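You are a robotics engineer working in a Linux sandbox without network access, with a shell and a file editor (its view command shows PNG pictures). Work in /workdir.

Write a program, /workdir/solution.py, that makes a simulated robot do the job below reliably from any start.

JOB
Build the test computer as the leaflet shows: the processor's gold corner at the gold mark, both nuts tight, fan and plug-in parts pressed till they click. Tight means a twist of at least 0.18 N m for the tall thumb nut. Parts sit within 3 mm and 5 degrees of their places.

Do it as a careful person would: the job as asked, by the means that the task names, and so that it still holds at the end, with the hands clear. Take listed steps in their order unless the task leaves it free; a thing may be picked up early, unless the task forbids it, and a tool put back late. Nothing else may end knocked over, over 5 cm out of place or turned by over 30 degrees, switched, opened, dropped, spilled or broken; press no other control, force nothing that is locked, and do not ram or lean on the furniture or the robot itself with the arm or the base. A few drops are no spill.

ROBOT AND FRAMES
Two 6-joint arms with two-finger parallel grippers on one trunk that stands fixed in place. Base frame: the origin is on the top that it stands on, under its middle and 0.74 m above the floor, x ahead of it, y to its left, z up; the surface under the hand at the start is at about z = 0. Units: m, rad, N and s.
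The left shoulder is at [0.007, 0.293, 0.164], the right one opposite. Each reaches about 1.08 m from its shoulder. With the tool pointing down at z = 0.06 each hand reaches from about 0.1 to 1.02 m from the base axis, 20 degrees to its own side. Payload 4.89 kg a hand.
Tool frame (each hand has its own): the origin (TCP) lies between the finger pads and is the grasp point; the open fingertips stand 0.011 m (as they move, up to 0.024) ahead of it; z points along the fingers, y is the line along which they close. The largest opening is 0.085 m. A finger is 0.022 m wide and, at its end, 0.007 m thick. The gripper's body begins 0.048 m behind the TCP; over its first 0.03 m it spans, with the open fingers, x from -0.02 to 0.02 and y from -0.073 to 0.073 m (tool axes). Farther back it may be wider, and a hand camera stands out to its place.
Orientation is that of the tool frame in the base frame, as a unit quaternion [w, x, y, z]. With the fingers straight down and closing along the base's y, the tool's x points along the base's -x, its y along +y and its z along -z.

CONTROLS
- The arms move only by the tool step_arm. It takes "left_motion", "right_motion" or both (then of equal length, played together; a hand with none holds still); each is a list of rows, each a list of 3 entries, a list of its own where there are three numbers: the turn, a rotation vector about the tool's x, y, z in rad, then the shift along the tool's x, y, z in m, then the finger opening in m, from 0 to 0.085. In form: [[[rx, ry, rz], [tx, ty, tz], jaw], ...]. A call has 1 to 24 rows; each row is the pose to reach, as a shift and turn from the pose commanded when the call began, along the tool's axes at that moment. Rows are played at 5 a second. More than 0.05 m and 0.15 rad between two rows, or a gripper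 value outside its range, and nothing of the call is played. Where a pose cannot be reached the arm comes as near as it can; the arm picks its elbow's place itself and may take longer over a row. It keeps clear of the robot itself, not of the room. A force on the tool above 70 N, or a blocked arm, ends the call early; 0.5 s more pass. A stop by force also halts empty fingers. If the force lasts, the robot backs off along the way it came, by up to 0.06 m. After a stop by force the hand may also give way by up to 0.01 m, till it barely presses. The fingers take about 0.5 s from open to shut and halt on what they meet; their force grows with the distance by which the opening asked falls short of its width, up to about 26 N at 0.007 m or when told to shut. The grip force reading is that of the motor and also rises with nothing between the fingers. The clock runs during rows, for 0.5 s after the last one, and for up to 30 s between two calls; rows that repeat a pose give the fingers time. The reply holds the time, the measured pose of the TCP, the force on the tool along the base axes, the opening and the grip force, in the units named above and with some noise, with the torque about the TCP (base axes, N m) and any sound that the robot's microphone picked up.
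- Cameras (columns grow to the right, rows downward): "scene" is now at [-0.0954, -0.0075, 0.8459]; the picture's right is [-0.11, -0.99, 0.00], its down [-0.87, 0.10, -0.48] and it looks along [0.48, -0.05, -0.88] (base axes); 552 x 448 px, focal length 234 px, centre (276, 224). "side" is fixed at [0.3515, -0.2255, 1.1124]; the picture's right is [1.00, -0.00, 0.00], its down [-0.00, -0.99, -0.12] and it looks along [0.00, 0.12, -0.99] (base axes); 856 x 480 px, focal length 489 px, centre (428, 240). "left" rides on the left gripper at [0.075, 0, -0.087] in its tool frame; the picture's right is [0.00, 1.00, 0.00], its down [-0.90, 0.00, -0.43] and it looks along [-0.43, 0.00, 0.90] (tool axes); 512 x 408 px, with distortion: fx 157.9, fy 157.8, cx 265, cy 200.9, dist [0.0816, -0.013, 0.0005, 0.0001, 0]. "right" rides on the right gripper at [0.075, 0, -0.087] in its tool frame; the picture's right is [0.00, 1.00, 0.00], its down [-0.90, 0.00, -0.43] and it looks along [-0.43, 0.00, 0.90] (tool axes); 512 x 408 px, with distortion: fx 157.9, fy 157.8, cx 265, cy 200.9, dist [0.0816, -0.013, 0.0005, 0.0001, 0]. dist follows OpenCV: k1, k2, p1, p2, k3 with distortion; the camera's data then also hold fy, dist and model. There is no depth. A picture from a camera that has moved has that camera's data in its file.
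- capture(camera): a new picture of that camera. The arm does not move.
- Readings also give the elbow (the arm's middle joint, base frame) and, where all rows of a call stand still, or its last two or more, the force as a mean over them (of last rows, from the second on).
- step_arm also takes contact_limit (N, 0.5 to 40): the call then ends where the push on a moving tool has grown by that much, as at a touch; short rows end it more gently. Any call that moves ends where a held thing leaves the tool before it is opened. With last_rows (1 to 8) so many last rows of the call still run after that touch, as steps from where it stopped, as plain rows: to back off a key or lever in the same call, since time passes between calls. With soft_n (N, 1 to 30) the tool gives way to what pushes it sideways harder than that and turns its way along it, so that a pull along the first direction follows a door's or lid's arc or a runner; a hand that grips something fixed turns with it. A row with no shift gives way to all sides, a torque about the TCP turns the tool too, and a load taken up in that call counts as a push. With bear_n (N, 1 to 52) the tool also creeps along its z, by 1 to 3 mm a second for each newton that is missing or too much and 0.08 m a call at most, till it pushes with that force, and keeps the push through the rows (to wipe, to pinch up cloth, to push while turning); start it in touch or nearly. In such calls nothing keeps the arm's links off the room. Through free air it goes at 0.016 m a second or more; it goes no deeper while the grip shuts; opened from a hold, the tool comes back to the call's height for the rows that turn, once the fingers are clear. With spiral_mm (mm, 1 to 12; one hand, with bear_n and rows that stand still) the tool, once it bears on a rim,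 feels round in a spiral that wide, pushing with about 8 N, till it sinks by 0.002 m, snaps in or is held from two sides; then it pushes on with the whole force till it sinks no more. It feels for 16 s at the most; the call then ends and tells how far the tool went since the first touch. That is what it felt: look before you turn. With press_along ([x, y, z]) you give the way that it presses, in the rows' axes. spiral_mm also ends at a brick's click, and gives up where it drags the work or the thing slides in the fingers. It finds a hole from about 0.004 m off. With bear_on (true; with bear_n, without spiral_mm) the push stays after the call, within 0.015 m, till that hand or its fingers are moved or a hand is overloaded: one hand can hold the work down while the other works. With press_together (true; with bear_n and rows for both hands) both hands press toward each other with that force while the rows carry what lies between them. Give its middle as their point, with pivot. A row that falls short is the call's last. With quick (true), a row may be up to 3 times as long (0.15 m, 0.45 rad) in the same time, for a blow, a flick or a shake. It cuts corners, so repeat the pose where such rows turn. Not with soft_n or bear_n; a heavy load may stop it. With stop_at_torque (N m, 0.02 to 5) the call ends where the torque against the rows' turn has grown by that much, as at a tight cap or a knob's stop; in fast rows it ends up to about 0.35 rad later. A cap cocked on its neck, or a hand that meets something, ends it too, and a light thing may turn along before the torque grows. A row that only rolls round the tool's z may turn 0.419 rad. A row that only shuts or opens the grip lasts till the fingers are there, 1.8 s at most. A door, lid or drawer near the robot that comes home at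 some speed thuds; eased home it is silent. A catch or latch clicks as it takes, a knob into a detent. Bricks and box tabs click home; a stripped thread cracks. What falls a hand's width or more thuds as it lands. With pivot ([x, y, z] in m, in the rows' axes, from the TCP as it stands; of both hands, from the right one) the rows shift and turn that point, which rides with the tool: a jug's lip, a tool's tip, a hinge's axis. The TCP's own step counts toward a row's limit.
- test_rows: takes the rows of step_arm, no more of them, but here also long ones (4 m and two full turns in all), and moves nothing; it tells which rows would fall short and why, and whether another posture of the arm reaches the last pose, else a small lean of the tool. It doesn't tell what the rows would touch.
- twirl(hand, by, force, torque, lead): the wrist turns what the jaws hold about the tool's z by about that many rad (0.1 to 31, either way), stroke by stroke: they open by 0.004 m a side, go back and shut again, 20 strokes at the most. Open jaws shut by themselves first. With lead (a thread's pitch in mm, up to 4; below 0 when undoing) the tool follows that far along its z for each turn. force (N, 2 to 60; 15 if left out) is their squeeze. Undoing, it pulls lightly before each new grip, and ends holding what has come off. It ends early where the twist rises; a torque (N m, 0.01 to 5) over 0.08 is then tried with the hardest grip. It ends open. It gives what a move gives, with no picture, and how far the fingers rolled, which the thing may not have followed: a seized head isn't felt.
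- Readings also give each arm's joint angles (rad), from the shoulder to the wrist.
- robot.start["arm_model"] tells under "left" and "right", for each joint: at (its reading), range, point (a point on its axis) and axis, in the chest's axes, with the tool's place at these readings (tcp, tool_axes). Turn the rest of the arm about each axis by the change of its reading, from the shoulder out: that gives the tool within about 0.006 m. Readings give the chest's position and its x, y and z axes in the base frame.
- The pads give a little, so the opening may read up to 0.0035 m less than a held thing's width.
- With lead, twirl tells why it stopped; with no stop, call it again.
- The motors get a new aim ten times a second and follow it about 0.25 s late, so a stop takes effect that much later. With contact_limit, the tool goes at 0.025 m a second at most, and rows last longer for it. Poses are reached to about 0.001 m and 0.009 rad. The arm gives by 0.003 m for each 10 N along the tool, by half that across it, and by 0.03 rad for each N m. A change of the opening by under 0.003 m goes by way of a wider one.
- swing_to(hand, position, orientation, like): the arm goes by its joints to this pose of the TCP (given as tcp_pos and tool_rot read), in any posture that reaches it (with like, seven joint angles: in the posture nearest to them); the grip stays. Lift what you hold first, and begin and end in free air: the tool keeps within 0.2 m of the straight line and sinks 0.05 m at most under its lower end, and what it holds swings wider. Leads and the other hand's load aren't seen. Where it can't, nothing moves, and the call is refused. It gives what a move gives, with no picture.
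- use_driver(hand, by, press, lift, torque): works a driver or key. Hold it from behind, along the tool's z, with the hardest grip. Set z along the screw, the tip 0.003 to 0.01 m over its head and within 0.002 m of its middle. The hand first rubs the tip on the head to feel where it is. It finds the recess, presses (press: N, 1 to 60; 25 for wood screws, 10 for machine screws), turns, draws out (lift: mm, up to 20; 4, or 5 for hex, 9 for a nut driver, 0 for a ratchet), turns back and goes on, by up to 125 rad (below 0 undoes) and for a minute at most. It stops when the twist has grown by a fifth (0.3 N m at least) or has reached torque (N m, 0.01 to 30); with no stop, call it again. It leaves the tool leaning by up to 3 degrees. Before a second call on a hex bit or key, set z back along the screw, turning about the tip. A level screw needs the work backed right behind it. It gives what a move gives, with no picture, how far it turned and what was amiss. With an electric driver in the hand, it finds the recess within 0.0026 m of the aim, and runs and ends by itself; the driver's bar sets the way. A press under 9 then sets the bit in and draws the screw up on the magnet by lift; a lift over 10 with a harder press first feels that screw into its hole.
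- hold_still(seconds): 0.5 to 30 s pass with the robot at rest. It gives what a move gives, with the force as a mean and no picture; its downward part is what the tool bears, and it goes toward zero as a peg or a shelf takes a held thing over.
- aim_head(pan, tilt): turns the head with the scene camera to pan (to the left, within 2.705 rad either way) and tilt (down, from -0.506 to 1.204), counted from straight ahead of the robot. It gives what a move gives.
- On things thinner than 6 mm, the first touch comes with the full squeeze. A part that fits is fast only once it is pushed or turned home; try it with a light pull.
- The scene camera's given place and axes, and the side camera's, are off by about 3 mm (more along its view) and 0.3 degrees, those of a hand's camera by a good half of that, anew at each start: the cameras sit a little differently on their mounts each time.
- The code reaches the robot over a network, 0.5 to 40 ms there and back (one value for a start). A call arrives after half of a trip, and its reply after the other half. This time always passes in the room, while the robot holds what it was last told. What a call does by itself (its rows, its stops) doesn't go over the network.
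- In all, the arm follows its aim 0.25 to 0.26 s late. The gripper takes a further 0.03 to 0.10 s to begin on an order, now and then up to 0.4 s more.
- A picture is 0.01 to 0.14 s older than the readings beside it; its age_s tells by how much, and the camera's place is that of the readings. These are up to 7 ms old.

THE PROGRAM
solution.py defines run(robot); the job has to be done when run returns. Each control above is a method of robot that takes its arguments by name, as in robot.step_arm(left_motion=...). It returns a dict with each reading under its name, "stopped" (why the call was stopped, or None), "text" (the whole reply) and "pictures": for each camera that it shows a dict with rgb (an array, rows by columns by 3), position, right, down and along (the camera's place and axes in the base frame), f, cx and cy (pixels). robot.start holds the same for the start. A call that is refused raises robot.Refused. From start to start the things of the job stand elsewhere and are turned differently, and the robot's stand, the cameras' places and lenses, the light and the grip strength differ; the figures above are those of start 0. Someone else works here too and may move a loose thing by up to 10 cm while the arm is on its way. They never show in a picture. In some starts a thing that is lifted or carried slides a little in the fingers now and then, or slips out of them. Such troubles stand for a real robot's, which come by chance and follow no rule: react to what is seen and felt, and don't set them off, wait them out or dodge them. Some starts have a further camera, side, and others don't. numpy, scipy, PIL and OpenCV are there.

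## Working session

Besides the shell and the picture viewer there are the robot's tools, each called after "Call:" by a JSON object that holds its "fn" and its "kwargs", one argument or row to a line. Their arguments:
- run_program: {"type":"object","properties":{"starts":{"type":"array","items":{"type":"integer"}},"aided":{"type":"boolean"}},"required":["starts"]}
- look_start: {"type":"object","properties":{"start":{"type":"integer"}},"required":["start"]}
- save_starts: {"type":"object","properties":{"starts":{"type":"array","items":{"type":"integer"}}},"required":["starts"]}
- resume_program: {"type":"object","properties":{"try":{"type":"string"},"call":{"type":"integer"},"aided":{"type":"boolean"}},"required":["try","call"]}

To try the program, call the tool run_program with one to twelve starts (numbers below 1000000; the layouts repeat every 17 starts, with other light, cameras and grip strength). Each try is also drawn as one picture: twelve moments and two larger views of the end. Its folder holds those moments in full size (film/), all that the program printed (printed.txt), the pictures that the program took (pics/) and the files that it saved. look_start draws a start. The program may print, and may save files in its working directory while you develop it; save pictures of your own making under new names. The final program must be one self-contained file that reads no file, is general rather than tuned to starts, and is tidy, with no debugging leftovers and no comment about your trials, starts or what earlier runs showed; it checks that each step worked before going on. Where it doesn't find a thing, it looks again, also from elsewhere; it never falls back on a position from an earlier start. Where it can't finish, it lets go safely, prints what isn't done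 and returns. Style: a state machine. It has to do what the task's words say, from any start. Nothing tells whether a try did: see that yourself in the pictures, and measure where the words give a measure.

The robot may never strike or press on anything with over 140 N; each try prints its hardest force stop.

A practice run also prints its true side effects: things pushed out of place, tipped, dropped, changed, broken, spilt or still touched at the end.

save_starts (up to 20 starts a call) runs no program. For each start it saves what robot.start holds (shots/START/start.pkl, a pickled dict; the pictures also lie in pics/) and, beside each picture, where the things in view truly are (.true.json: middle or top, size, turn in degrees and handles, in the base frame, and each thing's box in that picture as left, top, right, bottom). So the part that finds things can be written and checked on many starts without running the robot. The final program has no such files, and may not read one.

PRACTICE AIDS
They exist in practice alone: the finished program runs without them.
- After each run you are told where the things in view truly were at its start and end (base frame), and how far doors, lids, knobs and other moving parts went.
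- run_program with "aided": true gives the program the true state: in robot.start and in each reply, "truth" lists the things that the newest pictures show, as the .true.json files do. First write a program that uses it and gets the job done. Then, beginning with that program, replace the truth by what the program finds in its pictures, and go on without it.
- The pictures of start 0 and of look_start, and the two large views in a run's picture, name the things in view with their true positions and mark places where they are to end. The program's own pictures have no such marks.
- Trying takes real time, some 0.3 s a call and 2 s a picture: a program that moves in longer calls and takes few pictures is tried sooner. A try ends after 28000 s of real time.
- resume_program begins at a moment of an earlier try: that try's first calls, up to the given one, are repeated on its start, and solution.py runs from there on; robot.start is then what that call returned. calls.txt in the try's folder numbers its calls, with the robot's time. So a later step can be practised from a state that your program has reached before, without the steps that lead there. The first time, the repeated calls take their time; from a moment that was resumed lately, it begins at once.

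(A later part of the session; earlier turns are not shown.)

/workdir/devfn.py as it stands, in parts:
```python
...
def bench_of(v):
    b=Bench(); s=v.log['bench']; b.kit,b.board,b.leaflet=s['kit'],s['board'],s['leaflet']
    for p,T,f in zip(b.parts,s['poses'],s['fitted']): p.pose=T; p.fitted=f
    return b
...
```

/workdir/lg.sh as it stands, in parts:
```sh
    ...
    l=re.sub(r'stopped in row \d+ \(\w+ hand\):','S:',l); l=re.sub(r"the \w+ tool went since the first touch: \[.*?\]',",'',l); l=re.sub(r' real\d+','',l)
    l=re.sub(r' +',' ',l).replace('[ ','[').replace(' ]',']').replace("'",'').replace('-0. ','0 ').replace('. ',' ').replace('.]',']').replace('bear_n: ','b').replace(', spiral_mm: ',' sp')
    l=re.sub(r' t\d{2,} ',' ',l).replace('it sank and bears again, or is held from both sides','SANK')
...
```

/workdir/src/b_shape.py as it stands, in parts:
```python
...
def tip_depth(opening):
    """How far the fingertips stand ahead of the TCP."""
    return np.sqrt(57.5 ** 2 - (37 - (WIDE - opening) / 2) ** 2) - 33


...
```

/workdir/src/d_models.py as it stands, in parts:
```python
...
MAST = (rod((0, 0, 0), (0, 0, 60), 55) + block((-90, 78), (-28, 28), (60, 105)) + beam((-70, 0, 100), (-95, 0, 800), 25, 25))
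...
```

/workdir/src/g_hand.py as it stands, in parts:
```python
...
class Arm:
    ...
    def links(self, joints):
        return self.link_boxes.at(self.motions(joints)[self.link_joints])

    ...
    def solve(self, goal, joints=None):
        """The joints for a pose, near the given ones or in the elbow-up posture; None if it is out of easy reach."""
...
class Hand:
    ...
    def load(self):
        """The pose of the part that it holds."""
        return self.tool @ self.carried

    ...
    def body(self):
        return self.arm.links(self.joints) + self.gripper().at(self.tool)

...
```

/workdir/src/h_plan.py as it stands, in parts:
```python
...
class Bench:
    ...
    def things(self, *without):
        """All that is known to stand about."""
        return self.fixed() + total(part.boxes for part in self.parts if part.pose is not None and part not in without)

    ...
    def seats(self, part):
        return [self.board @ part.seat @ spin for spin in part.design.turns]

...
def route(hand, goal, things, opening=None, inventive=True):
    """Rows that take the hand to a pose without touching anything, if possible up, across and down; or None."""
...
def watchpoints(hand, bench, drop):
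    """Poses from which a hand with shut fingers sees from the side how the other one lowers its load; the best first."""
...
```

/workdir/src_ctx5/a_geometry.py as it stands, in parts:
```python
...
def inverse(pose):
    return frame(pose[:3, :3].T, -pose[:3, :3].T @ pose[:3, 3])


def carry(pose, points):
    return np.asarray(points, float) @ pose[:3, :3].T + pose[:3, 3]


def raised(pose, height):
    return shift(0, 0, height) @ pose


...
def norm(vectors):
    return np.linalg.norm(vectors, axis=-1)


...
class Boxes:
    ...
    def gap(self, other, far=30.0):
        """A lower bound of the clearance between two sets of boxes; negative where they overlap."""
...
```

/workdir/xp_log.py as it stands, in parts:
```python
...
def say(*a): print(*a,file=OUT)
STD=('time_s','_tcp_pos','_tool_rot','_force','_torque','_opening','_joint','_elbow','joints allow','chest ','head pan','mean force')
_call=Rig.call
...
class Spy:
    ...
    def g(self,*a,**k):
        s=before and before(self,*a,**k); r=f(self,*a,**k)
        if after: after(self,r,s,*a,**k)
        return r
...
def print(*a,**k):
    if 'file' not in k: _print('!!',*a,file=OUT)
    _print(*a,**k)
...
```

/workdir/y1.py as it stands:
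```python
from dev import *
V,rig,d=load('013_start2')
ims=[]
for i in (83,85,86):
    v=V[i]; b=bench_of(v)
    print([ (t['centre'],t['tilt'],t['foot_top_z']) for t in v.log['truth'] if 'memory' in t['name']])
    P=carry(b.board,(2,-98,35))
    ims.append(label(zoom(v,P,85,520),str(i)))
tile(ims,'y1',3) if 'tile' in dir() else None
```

```bash
cd /workdir && export OMP_NUM_THREADS=1 OPENBLAS_NUM_THREADS=1 && cat dev.py | head -20; sed -n 71,100p devfn.py; sed -i "s/tile(ims,'y1',3).*/tile(ims,3,'y1')/" y1.py; python3 y1.py >/dev/null; ls -t v | head -2
```

```text
import glob,pickle,json,time,sys
exec(''.join(open(f).read() for f in sorted(glob.glob('/workdir/src/[a-z]_*.py'))))
from tools import grid,gam,save,truth
np.set_printoptions(precision=2,suppress=True,linewidth=170)
class Fake: pass
def rig_of(s):
    r=Fake(); r.start=pickle.load(open(f'/workdir/shots/{s%17}/start.pkl','rb')); return Rig(r)
exec(open('/workdir/devfn.py').read())
exec(open('/workdir/xp_truth.py').read())
def bestview(W,P,k=0): return sorted([v for v in W if v.sees(np.array([P]))[0]] or W,key=lambda v:norm(v.eye-P))[k]
def rect(v,T,o,u,w,us,ws,s=5,step=10):
    U,W=np.meshgrid(np.arange(us[0],us[1],1/s),np.arange(ws[1],ws[0],-1/s))
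    P=np.array(o,float)+U[...,None]*np.array(u)+W[...,None]*np.array(w)
    im=gam(np.clip(v.sample(v.rgb,v.project(carry(T,P)),cv2.INTER_CUBIC),0,255),.7).copy()
    for a in range(int(np.ceil(us[0]/step))*step,int(us[1]),step):
        for b in range(int(np.ceil(ws[0]/step))*step,int(ws[1]),step):
            cv2.circle(im,(int((a-us[0])*s),int((ws[1]-b)*s)),2 if a==0 or b==0 else 1,(255,255,0),-1)
    return im
def pose_in(v,name):
    b=bench_of(v); p=next(p for p in b.parts if p.name==name)
    h=[s for s in v.log['hands'].values() if s['part']==name]
    return p,(h[0]['tool']@h[0]['carried'] if h else p.pose)
def tile(ims,n,f):
    h=max(i.shape[0] for i in ims); w=max(i.shape[1] for i in ims)
    ims=[np.pad(i,((0,h-i.shape[0]),(0,w-i.shape[1]),(0,0))) for i in ims]; ims+=[0*ims[0]]*(-len(ims)%n)
    cv2.imwrite('/workdir/v/'+f,np.vstack([np.hstack(ims[k:k+n]) for k in range(0,len(ims),n)])[...,::-1])
def dimfit(groups,make,x0,slack=1.5,reaches=(3,2,1.5,1.2,1.2)):
    """groups: (views,pose,pose slack,screens). Joint fit of the dimensions and each group's pose."""
    x=np.array(x0,float); n=len(x); T=[g[1] for g in groups]
    for reach in reaches:
        sh=make(*x); D=[]
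        for k in range(n):
            for h in (1e-3,-1e-3):
                s2=make(*(x+h*np.eye(n)[k]))
                if s2.edges.shape==sh.edges.shape: break
            D.append((s2.edges[:,:3]-sh.edges[:,:3])/h)
        D=np.array(D); idx={tuple(p):i for i,p in enumerate(sh.edges[:,:3])}; J=[];C=[];P=[];Ln=[]; m=n+6*len(groups)
        for gi,(views,_,ps,scr) in enumerate(groups):
            for v in views:
a.png
u6.pngTraceback (most recent call last):
  File "/workdir/y1.py", line 9, in <module>
    tile(ims,3,'y1')
    ~~~~^^^^^^^^^^^^
  File "<string>", line 87, in tile
cv2.error: OpenCV(4.12.0) /io/opencv/modules/imgcodecs/src/loadsave.cpp:1051: error: (-2:Unspecified error) could not find a writer for the specified extension in function 'imwrite_'
```

```bash
cd /workdir && export OMP_NUM_THREADS=1 OPENBLAS_NUM_THREADS=1 && sed -i "s/tile(ims,3,'y1')/tile(ims,3,'y1.png')/" y1.py; python3 y1.py >/dev/null
```

```text
(no output)
```

View /workdir/v/y1.png

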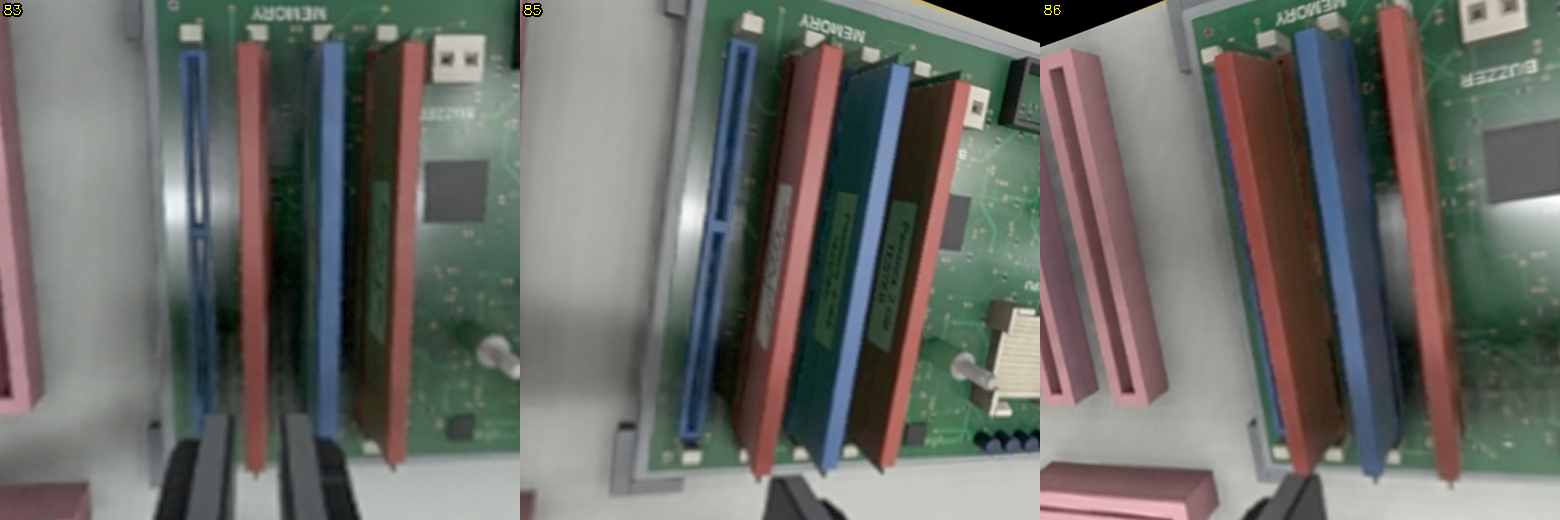

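```bash
cd /workdir && grep "stock buzzer" runs/013_start6/detail.txt; M=1 W=170 sh lg.sh 013_start6 'inspect buzzer' 'regrip' | head -40; echo; M=1 W=170 sh lg.sh 013_start2 'inspect buzzer' 'set_down' | head -40;
```

```text
    stock buzzer [542.7 330.2  12. ]
inspect buzzer #253 t382
 measure buzzer 0.53 [-0.7 0.1 2.1 0.5 2.2 -0.1] [0.91, 0.16] tilt 27 e-t[-0.7 0.2 2.3] y-96 t180
 measure buzzer 1.01 [-0.2 0.4 -0.2 0.9 0.1 -0.1] [1.01, 0.99] tilt 1 e-t[0 -0.3 -8.6] y-96 t180
 measure buzzer 0.86 [0.1 0.1 0 0.7 -0.2 0.8] [0.86, 0.85] tilt 180 e-t[-0.1 -0.2 -0.9] y-96 t180
judge buzzer #259 t393
 l w17 o33 c3.3+2.6 tip[0 0 10] z[0 0 -1] y[-0.9 -0.5 0] -> l w17 o33 c3.3+3.5 tip[0 0 10] z[0 0 -1] y[-0.9 -0.5 0]
 measure buzzer 0.99 [0 0.1 0 0.5 -0.2 -0.1] [1.00, 0.97, 0.96] tilt 1 e-t[-0.1 -0.3 -8.6] y-96 t180
 load True [0 0.5 -0.8 -0.8 1.2 31.6] [0.99, 0.99] e-t[0.2 0.4 -7.2] y-144 t179
insert buzzer #271 t416
 #272 l [0.1 0.6 10.4 0.2 -0.1 -0.1] e-t[0.2 0.3 -7.4] y-112 F [0.1 0.9 0.9] o16.4
 #273 l [0.7 0.6 11 0.1 0.3 -0] e-t[-0.1 0.3 -7.8] y-112 F [0.4 -0.7 0.1] o16.4
 #274 l [-0.1 -0.5 10.6 0 0.2 0.1] e-t[0 0.2 -7.2] y-112 F [0.4 -0.3 0.4] o16.4
 #275 l [0.4 -0.5 0.9 0 0.2 0.1] e-t[0.5 0.2 -7.9] y-112 F [-0.7 0.3 0.9] o16.4 ["TOUCH
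 #276 l [0.5 -0.6 0.8 0 0.1 0.1] e-t[0.6 0.1 -8] y-112 F [-0.7 0.8 4.3] {b5} o16.4
 #277 l [1.1 -1.1 0.7 -0.2 -0.1 0.1] e-t[0.1 -0.4 -7.1] y-112 F [1.6 -0.8 7.6] {b10} o16.4
 #278 l [1.1 -1.4 0.6 -0.2 -0.1 0.1] e-t[0.1 0.3 -7.2] y-112 F [0.1 0.5 16.1] {b16} o16.4
 #279 l [1.2 -1.9 0.5 -0.2 -0.1 0.1] e-t[0.2 -0.2 -7.3] y-112 F [-0.7 2.2 22.7] {b22} o17.0
 #280 l [1.2 -1.9 0.6 -0.2 -0.1 0.1] e-t[0.2 -0.2 -7.2] y-112 F [1 -0.5 9.1] o17.0
 load True [-0.4 0.1 -0.1 0 -1.2 1.4] [0.96, -0.19] e-t[0.4 -0.2 -7] y-112 t179
withdraw buzzer #282 t433
 load True [-0.3 0.5 0.4 -1.1 0.2 11.4] [1.03, 0.19] e-t[0.6 0.3 -8] y-112 t179

inspect buzzer #480 t787
 #481 l [299.9 360.7 279.7] F [0.6 0.7 0.3] o28.0 [hardest press of base, trunk or arm so far: 41 N, stops so far: 1]
 #482 r [159.8 -5.9 62.9] F [0.2 0.5 -0.3] o84.9 [hardest press of base, trunk or arm so far: 41 N, stops so far: 1]
 #484 r [99.3 -111.1 60.4] F [0.6 -0.7 -0.8] o84.9 [hardest press of base, trunk or arm so far: 41 N, stops so far: 1]
 measure buzzer 0.75 [1 0.6 -0.1 2.4 -2.9 -1.3] [0.84, 0.66] tilt 90 e-t[1 0.3 -0.5] y40 t91
 measure buzzer 0.78 [0 0.2 0.3 0.9 0.5 -0.6] [0.81, 0.74] tilt 90 e-t[1.1 0.3 -0.6] y40 t91
 measure buzzer 0.81 [-0.1 0.2 0.4 0.3 -0.1 -0.3] [0.95, 0.66] tilt 92 e-t[0.7 0.4 -0.2] y40 t91
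judge buzzer #485 t799
 r w17 o33 c8.9+4.0 tip[1 0 3] z[0.8 -0.5 -0.3] y[-0.5 -0.9 0] -> -
 #486 r [102 -43.7 149.8] F [-0.2 0.4 -0.2] o32.3 [hardest press of base, trunk or arm so far: 41 N, stops so far: 1]
 #487 r [102 -43.2 71.9] F [-0.4 0.8 -0.2] o32.3 [hardest press of base, trunk or arm so far: 41 N, stops so far: 1]
 measure buzzer 0.86 [0 0 0.1 0.7 -0.8 -0.4] [0.92, 0.69, 0.96] tilt 92 e-t[0.7 0.3 -0.1] y40 t91
 #489 r [95.6 -40.9 54.6] F [0.3 -0.1 0.5] o32.3 [hardest press of base, trunk or arm so far: 41 N, stops so far: 1]
 #490 r [95.9 -39.3 54.5] F [0.2 -0.7 -0.3] o32.3 [hardest press of base, trunk or arm so far: 41 N, stops so far: 1]
 #491 r [94.8 -38.5 54.5] F [0.5 -0.2 1.3] o32.3 [hardest press of base, trunk or arm so far: 41 N, stops so far: 1]
 #492 r [88.2 -33.3 30.3] F [0.3 0.1 -0.1] o32.3 [hardest press of base, trunk or arm so far: 41 N, stops so far: 1]
 #493 r [88.2 -33.3 30.3] F [0.1 0 0.2] o16.7 [hardest press of base, trunk or arm so far: 41 N, stops so far: 1]
 #494 r [88 -32.9 60.3] F [0 0.5 0.7] o16.7 [hardest press of base, trunk or arm so far: 41 N, stops so far: 1]
```

```bash
cd /workdir && sed -i "s/    l=re.sub(r' +',' ',l)/    l=re.sub(r\"\\\\['hardest press.*?stops so far: .'\\\\]|'hardest press.*?stops so far: .',? ?\",'',l)\n    l=re.sub(r' +',' ',l)/" lg.sh && sed -i "s/'joints allow',/'joints allow','hardest press','stops so far',/" xp_log.py && W=150 sh lg.sh 013_start2 'set_down buzzer' 'no clear' | head -60; W=170 sh lg.sh 013_start2 'judge memory module 3' 'set_down' | head -30
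```

```text
set_down buzzer #494 t823
 #495 r [364.8 -122.4 63.5] F [0 0 -0.3] o16.7 
 #496 r [364.5 -122.9 38.1] F [-0.1 -0.2 0.3] o16.7 ["TOUCH
 #497 r [364.6 -122.4 38] F [0.1 -0.1 -0.1] o26.6 
 #498 r [379.3 -122.6 79.8] F [0.2 0.1 0.1] o26.6 
inspect buzzer #498 t842
 #499 r [424.4 -72.8 70.3] F [-0.2 -0.5 0.1] o85.2 
 #501 r [304.4 -72.3 70.6] F [-0.5 -0.1 0.2] o85.2 
judge buzzer #502 t848
 r w17 o33 c8.3+2.8 tip[4 -2 4] z[0.9 -0.5 -0] y[0.5 0.9 -0] -> l w17 o33 c6.6+2.9 tip[0 0 16] z[0 0 -1] y[-1 -0.3 0] PASS
 #503 r [357.6 -126.9 80] F [0.4 0 0] o32.8 
 #505 r [357.6 -125.7 61.6] F [0.5 -0.2 0.2] o33.0 
 #506 r [356.7 -125.7 61.7] F [1 -1.4 -0.3] o33.0 
 #507 r [357 -124.9 35.4] F [-0.8 0.5 0.1] o33.0 
 #508 r [357 -124.9 35.3] F [0 -0.2 0] o16.8 
 #509 r [357.1 -124.1 65.1] F [-0.2 0.9 -0.6] o16.8 
hand_over buzzer #509 t868
 #510 r [340.4 -15.7 234.1] F [-0.1 0.1 0.1] o16.8 
 #511 l [283.8 49.8 284.3] F [-0.1 -0.4 0.2] o27.5 
 load True [-1 -0.4 0.4 -12.1 1.7 -0.1] [0.21, 0.69] e-t[-0.3 0.9 0.5] y125 t51
 #514 l [303.7 34.2 261.8] F [0.4 -0.5 0] o27.5 
 #515 l [303.6 33.8 261.4] F [-0.1 0.7 0] o27.5 
 #516 l [304.1 32.7 261.3] F [-0.2 0.2 -0.3] o27.5 
 #517 l [320.6 18.7 244.6] F [0 0.6 -0.3] o27.5 
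 #518 l [320.2 18.8 244.3] F [-1.3 0.3 -0.1] o16.9 
 #519 r [340.8 -15.9 234.1] F [0.3 -0.1 0.1] o24.5 
 #520 r [343.8 -61.8 271.4] F [-0.6 -0.1 1] o24.5 
 #521 r [301.6 -360.1 280.3] F [-0.2 -0.4 0.2] o24.5 
 #522 l [170.4 -117.5 83.5] F [-0.1 0.6 -0.7] o16.9 
 #523 r [302 -359.1 280.2] F [0.1 0 -0.1] o0.0 
 #524 r [279.1 -139.1 95.1] F [-1.2 0.1 0.8] o0.0 
 load True [-1.1 -0.2 0.7 2 -1.8 -39.4] [1.17, 1.03] e-t[-0.1 0.5 0.5] y163 t0
insert buzzer #526 t898
 #527 l [1.7 -1.3 11.2 -0.1 -0.1 0.1] e-t[0.4 -0.6 0.5] y124 t3 F [-0.2 0 0.1] o16.9 
 #528 l [1.2 -1 11 -0.1 -0.1 0.1] e-t[-0.1 -0.3 0.3] y124 t3 F [0.4 0.4 -0.5] o16.9 
 #529 l [0.9 0.1 10.8 -0.1 0 -0] e-t[-0.4 -0.2 0.1] y124 t3 F [-0.5 0.1 0.9] o16.9 
 #530 l [0.4 0.2 10.3 -0.1 0 0.1] e-t[0.1 -0.1 0.6] y124 t3 F [-0.8 0.4 0.2] o16.9 
 #531 l [1.2 0.1 8.3 -0.1 0 0.1] e-t[-0.1 -0.2 0.6] y124 t5 F [0.8 0.5 0.8] o16.9 ["TOUCH
 #532 l [1 -0.5 9.8 -0.1 0 0.1] e-t[-0.3 -0.8 0.1] y124 t5 F [-0.2 0.6 -0.2] o16.9 
 #533 l [0.9 -1.3 10 -0.1 -0.1 0.1] e-t[-0.4 -0.6 0.3] y124 t5 F [-0.1 0.4 0.1] o16.9 
 #534 l [1.3 -0.5 10.9 -0.2 -0.2 0.1] e-t[0 -0.7 0.2] y123 t5 F [-0.7 -0.3 0.6] o16.9 
 #535 l [1.2 -0.4 9.4 -0.2 -0.2 0.1] e-t[-0.1 -0.6 -0.3] y124 t5 F [-0.1 -0.2 -0.3] o16.9 
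 #536 l [0.2 -0.3 10.1 -0.2 -0.2 0.1] e-t[-0.1 -0.5 0.4] y124 t5 F [-0.5 0.3 -0.7] o16.9 
 #537 l [0.9 -0.6 8.3 -0.2 -0.2 0.1] e-t[-0.4 -0.8 0.6] y124 t6 F [-0.1 -0.3 1] o16.9 ["TOUCH
 #538 l [1 -0.7 8 -0.3 -0.3 0.1] e-t[-0.3 0 0.3] y124 t6 F [0 0.3 4] {b5} o16.9 
 #539 l [4.7 3.5 1.2 0.5 0.2 0.1] e-t[-0.6 -1 -0.5] y126 F [0 -0.2 7.6] {b10 sp3} o16.9 [ S: it sank and bears again, or is held from two sides; the c
 #540 l [5.2 3.2 0.8 0.5 0.2 0.1] e-t[-1.1 -1.3 -0.9] y126 F [-1 2.3 12.4] {b10} o16.9 
 #541 l [5.4 3.7 0.3 0.5 0 0.1] e-t[-0.9 -0.7 -0.4] y126 F [0.7 3.6 15.2] {b16} o16.2 
 #542 l [6 4.2 -4.9 0.6 0.1 0.1] e-t[-0.3 -1.2 -4.6] y126 t1 F [-0.3 6.2 20.3] {b22} o17.0 
 #543 l [5.8 4.4 -4.7 0.6 0.1 0.1] e-t[-0.5 -1 -4.4] y126 t1 F [1.6 1.8 5.4] o17.0 
 load True [5.2 2.9 -8.7 -6.1 0.2 -27.3] [0.64, 0.00] e-t[2.5 2.5 4.4] y126 t1
withdraw buzzer #545 t933
 #546 l [173.6 -113.7 71.5] F [-0.8 0.1 -0.3] o17.0 
 load True [-3.5 -0.8 3.1 0.7 -4.5 -9] [0.80, 0.07] e-t[1.3 0.5 0.6] y126 t1
regrip buzzer #548 t935
set_down buzzer #548 t935
 #549 r [299.8 -362.6 281.2] F [0 -0.4 1] o0.0 
judge memory module 3 #231 t378
 r w6 o22 c8.3+2.9 tip[4 0 31] z[-0.3 0 -0.9] y[0 1 0] -> r w6 o9 c8.3+7.3 tip[4 0 31] z[-0.3 0 -0.9] y[0 1 0]
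 #242 l [184.4 -116.7 152.7] F [-0.2 -0.5 -0.7] o0.0 [the left forearm leant on something, up to 41 N, S: the arm was blocked (forearm on something outside); the commande
!! memory module 3: the left hand was stopped on its way
recover memory module 3 #242 t409
 #243 r [246.7 -184.4 101.6] F [-0.1 -0.3 -0.3] o6.2 
regrip memory module 3 #243 t410
```

```bash
cd /workdir && export OMP_NUM_THREADS=1 OPENBLAS_NUM_THREADS=1 && grep -n "forearm" runs/013_start2/detail.txt | head -2 | cut -c1-500; sed -n '238,246p' runs/013_start2/calls.txt; ls runs/013_start2/film; cat > y2.py <<'E'
from dev import *
V,rig,d=load('013_start2')
for i,v in enumerate(V):
    if 225<v.log['n']<255: print(i,v.log['n'],v.tag,v.log['side'],{s:(h['tool'][:3,3],h['joints']) for s,h in v.log['hands'].items()})
E
python3 y2.py
```

```text
213:     #242 l t409 [ 184.4 -116.7  152.7] F [-0.2 -0.5 -0.7]  o0.0 ['the left forearm leant on something, up to 41 N', 'hardest press of base, trunk or arm so far: 41 N', 'stops so far: 1', 'stopped in row 23 (left hand): the arm was blocked (forearm on something outside); the commanded pose is now the measured one']
238 396.2 s step_arm
239 397.9 s step_arm
240 400.8 s step_arm
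241 401.7 s step_arm
242 408.9 s step_arm
243 409.8 s step_arm
244 415.6 s step_arm
245 425.4 s step_arm
246 430.8 s step_arm
00_0s.png
01_38s.png
02_89s.png
03_139s.png
04_173s.png
05_243s.png
06_303s.png
07_432s.png
08_537s.png
09_736s.png
10_862s.png
11_979s.png
61 228 inspect memory module 3 right {'left': (array([300.2, 361.5, 279.7]), array([-0.33, -0.72,  2.19,  1.47,  1.57, -0.32])), 'right': (array([ 304.6, -295.7,   89. ]), array([-0.04, -0.46,  2.61,  2.15,  1.57, -0.04]))}
62 231 inspect memory module 3 right {'left': (array([300.2, 361.5, 279.7]), array([-0.33, -0.72,  2.19,  1.47,  1.57, -0.32])), 'right': (array([ 305.5, -415.3,   87.3]), array([-0.55, -0.59,  2.66,  2.07,  1.58, -0.56]))}
63 233 approach memory module 3 right {'left': (array([300.2, 361.5, 279.7]), array([-0.33, -0.72,  2.19,  1.47,  1.57, -0.32])), 'right': (array([ 243.8, -345.7,  103.5]), array([-0.11, -0.46,  2.52,  1.73,  1.74, -0.06]))}
64 252 inspect memory module 3 right {'left': (array([300. , 360.9, 280.2]), array([-0.33, -0.72,  2.19,  1.46,  1.57, -0.33])), 'right': (array([ 461.3, -577. ,   79.1]), array([-0.69,  0.05,  2.27,  2.32,  1.57, -0.69]))}
65 254 inspect memory module 3 right {'left': (array([299.9, 361.1, 280.2]), array([-0.33, -0.72,  2.19,  1.46,  1.57, -0.33])), 'right': (array([ 461.9, -457.3,   80.1]), array([-0.43, -0.02,  2.34,  2.33,  1.57, -0.43]))}
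```

```bash
cd /workdir && export OMP_NUM_THREADS=1 OPENBLAS_NUM_THREADS=1 && cat > y2.py <<'E'
from dev import *
V,rig,d=load('013_start2')
v=V[63]; b=bench_of(v); L,R=rig.left,rig.right
for h in rig.hands:
    s=v.log['hands'][h.side]; h.tool=h.aim=s['tool']; h.joints=s['joints']; h.opening=s['opening']
p=b.parts[8]; g=min(p.design.grips,key=lambda g: norm(carry(g.pose,[0,0,tip_depth(g.width)])-(4,0,31))+10*norm(g.pose[:3,2]-(-.34,0,-.94))+norm(g.pose[:3,1]-(0,1,0)))
R.part,R.grip,R.carried=p,g,inverse(g.pose); p.pose=None; R.opening=6
R.tool=R.aim=raised(b.seats(p)[0]@g.pose,24); R.joints=R.arm.solve(R.tool); print(R.tool[:3,3],b.board[:3,3])
L.opening=0
for pose in itertools.islice(watchpoints(L,b,24),12):
    rows=route(L,pose,b.things(),inventive=False)
    if rows: break
q=L.joints
for k,r in enumerate(rows):
    q=L.arm.solve(r,q); li=L.arm.links(q)
    if k>14: print(k+1,r[:3,3],q,'mast',[round(li[j:j+1].gap(MAST),0) for j in range(2,8)],'R',round(li[2:].gap(R.body())))
print(L.arm.links(q).poses[:,:3,3], L.arm.links(q).halves)
E
python3 y2.py; sed -n 1,75p src/b_shape.py | grep -n "def gap" -A28;  grep -n "def gap" -A32 src/a_geometry.py
```

```text
[ 243.4  -183.91  100.09] [229.17 -85.89   0.08]
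[[ 59.9  420.   117.  ]
 [  9.72 331.79 164.  ]
 [ 83.37 247.94 348.48]
 [200.27 240.13 532.96]
 [348.19 248.02 381.7 ]
 [438.75 155.1  230.46]
 [411.55  65.88 221.18]
 [459.32  15.65 179.85]] [[ 62.    62.   117.  ]
 [ 58.    58.   101.48]
 [ 48.    48.   212.5 ]
 [ 55.    55.   115.  ]
 [ 40.    40.   196.01]
 [ 40.    40.    90.99]
 [ 40.    40.    77.5 ]
 [ 40.    40.    77.5 ]]
141:    def gap(self, other, far=30.0):
142-        """A lower bound of the clearance between two sets of boxes; negative where they overlap."""
143-        (low, high), (other_low, other_high) = self.bounds(), other.bounds()
144-        rough = np.maximum(low[:, None] - other_high, other_low - high[:, None]).max(-1, initial=-1e9)
145-        mine, theirs = np.nonzero(rough < far)
146-        if not len(mine):
147-            return far
148-        one, two = self.poses[mine, :3, :3].transpose(0, 2, 1), other.poses[theirs, :3, :3].transpose(0, 2, 1)
149-        skew = np.cross(one[:, :, None], two[:, None]).reshape(-1, 9, 3)
150-        axes = np.concatenate([one, two, np.where(norm(skew)[..., None] > 1e-3, unit(skew), Z)], 1)
151-        between = self.poses[mine, :3, 3] - other.poses[theirs, :3, 3]
152-        gaps = (abs(axes @ between[..., None]) - abs(axes @ one.transpose(0, 2, 1)) @ self.halves[mine, :, None]
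153-                - abs(axes @ two.transpose(0, 2, 1)) @ other.halves[theirs, :, None])
154-        return min(far, np.maximum(gaps.max((1, 2)), rough[mine, theirs]).min())
155-
156-
157-def block(xs, ys, zs):
158-    """One box between the given limits."""
159-    limits = np.array([xs, ys, zs], float)
160-    return Boxes(frame(None, limits.mean(1)), abs(limits[:, 1] - limits[:, 0]) / 2)
161-
162-
163-def beam(start, end, half_x, half_y, extra=0.0, y_hint=None):
164-    """One box from start to end, longer by extra at both ends."""
165-    start, end = np.asarray(start, float), np.asarray(end, float)
166-    if y_hint is None:
167-        y_hint = np.eye(3)[np.argmin(abs(end - start))]
168-    return Boxes(frame(axes_from(end - start, y_hint), (start + end) / 2), (half_x, half_y, norm(end - start) / 2 + extra))
169-
170-
171-def rod(start, end, radius):
172-    """Boxes that fill a cylinder."""
173-    one = beam(start, end, radius * 0.97, radius * 0.42)
```

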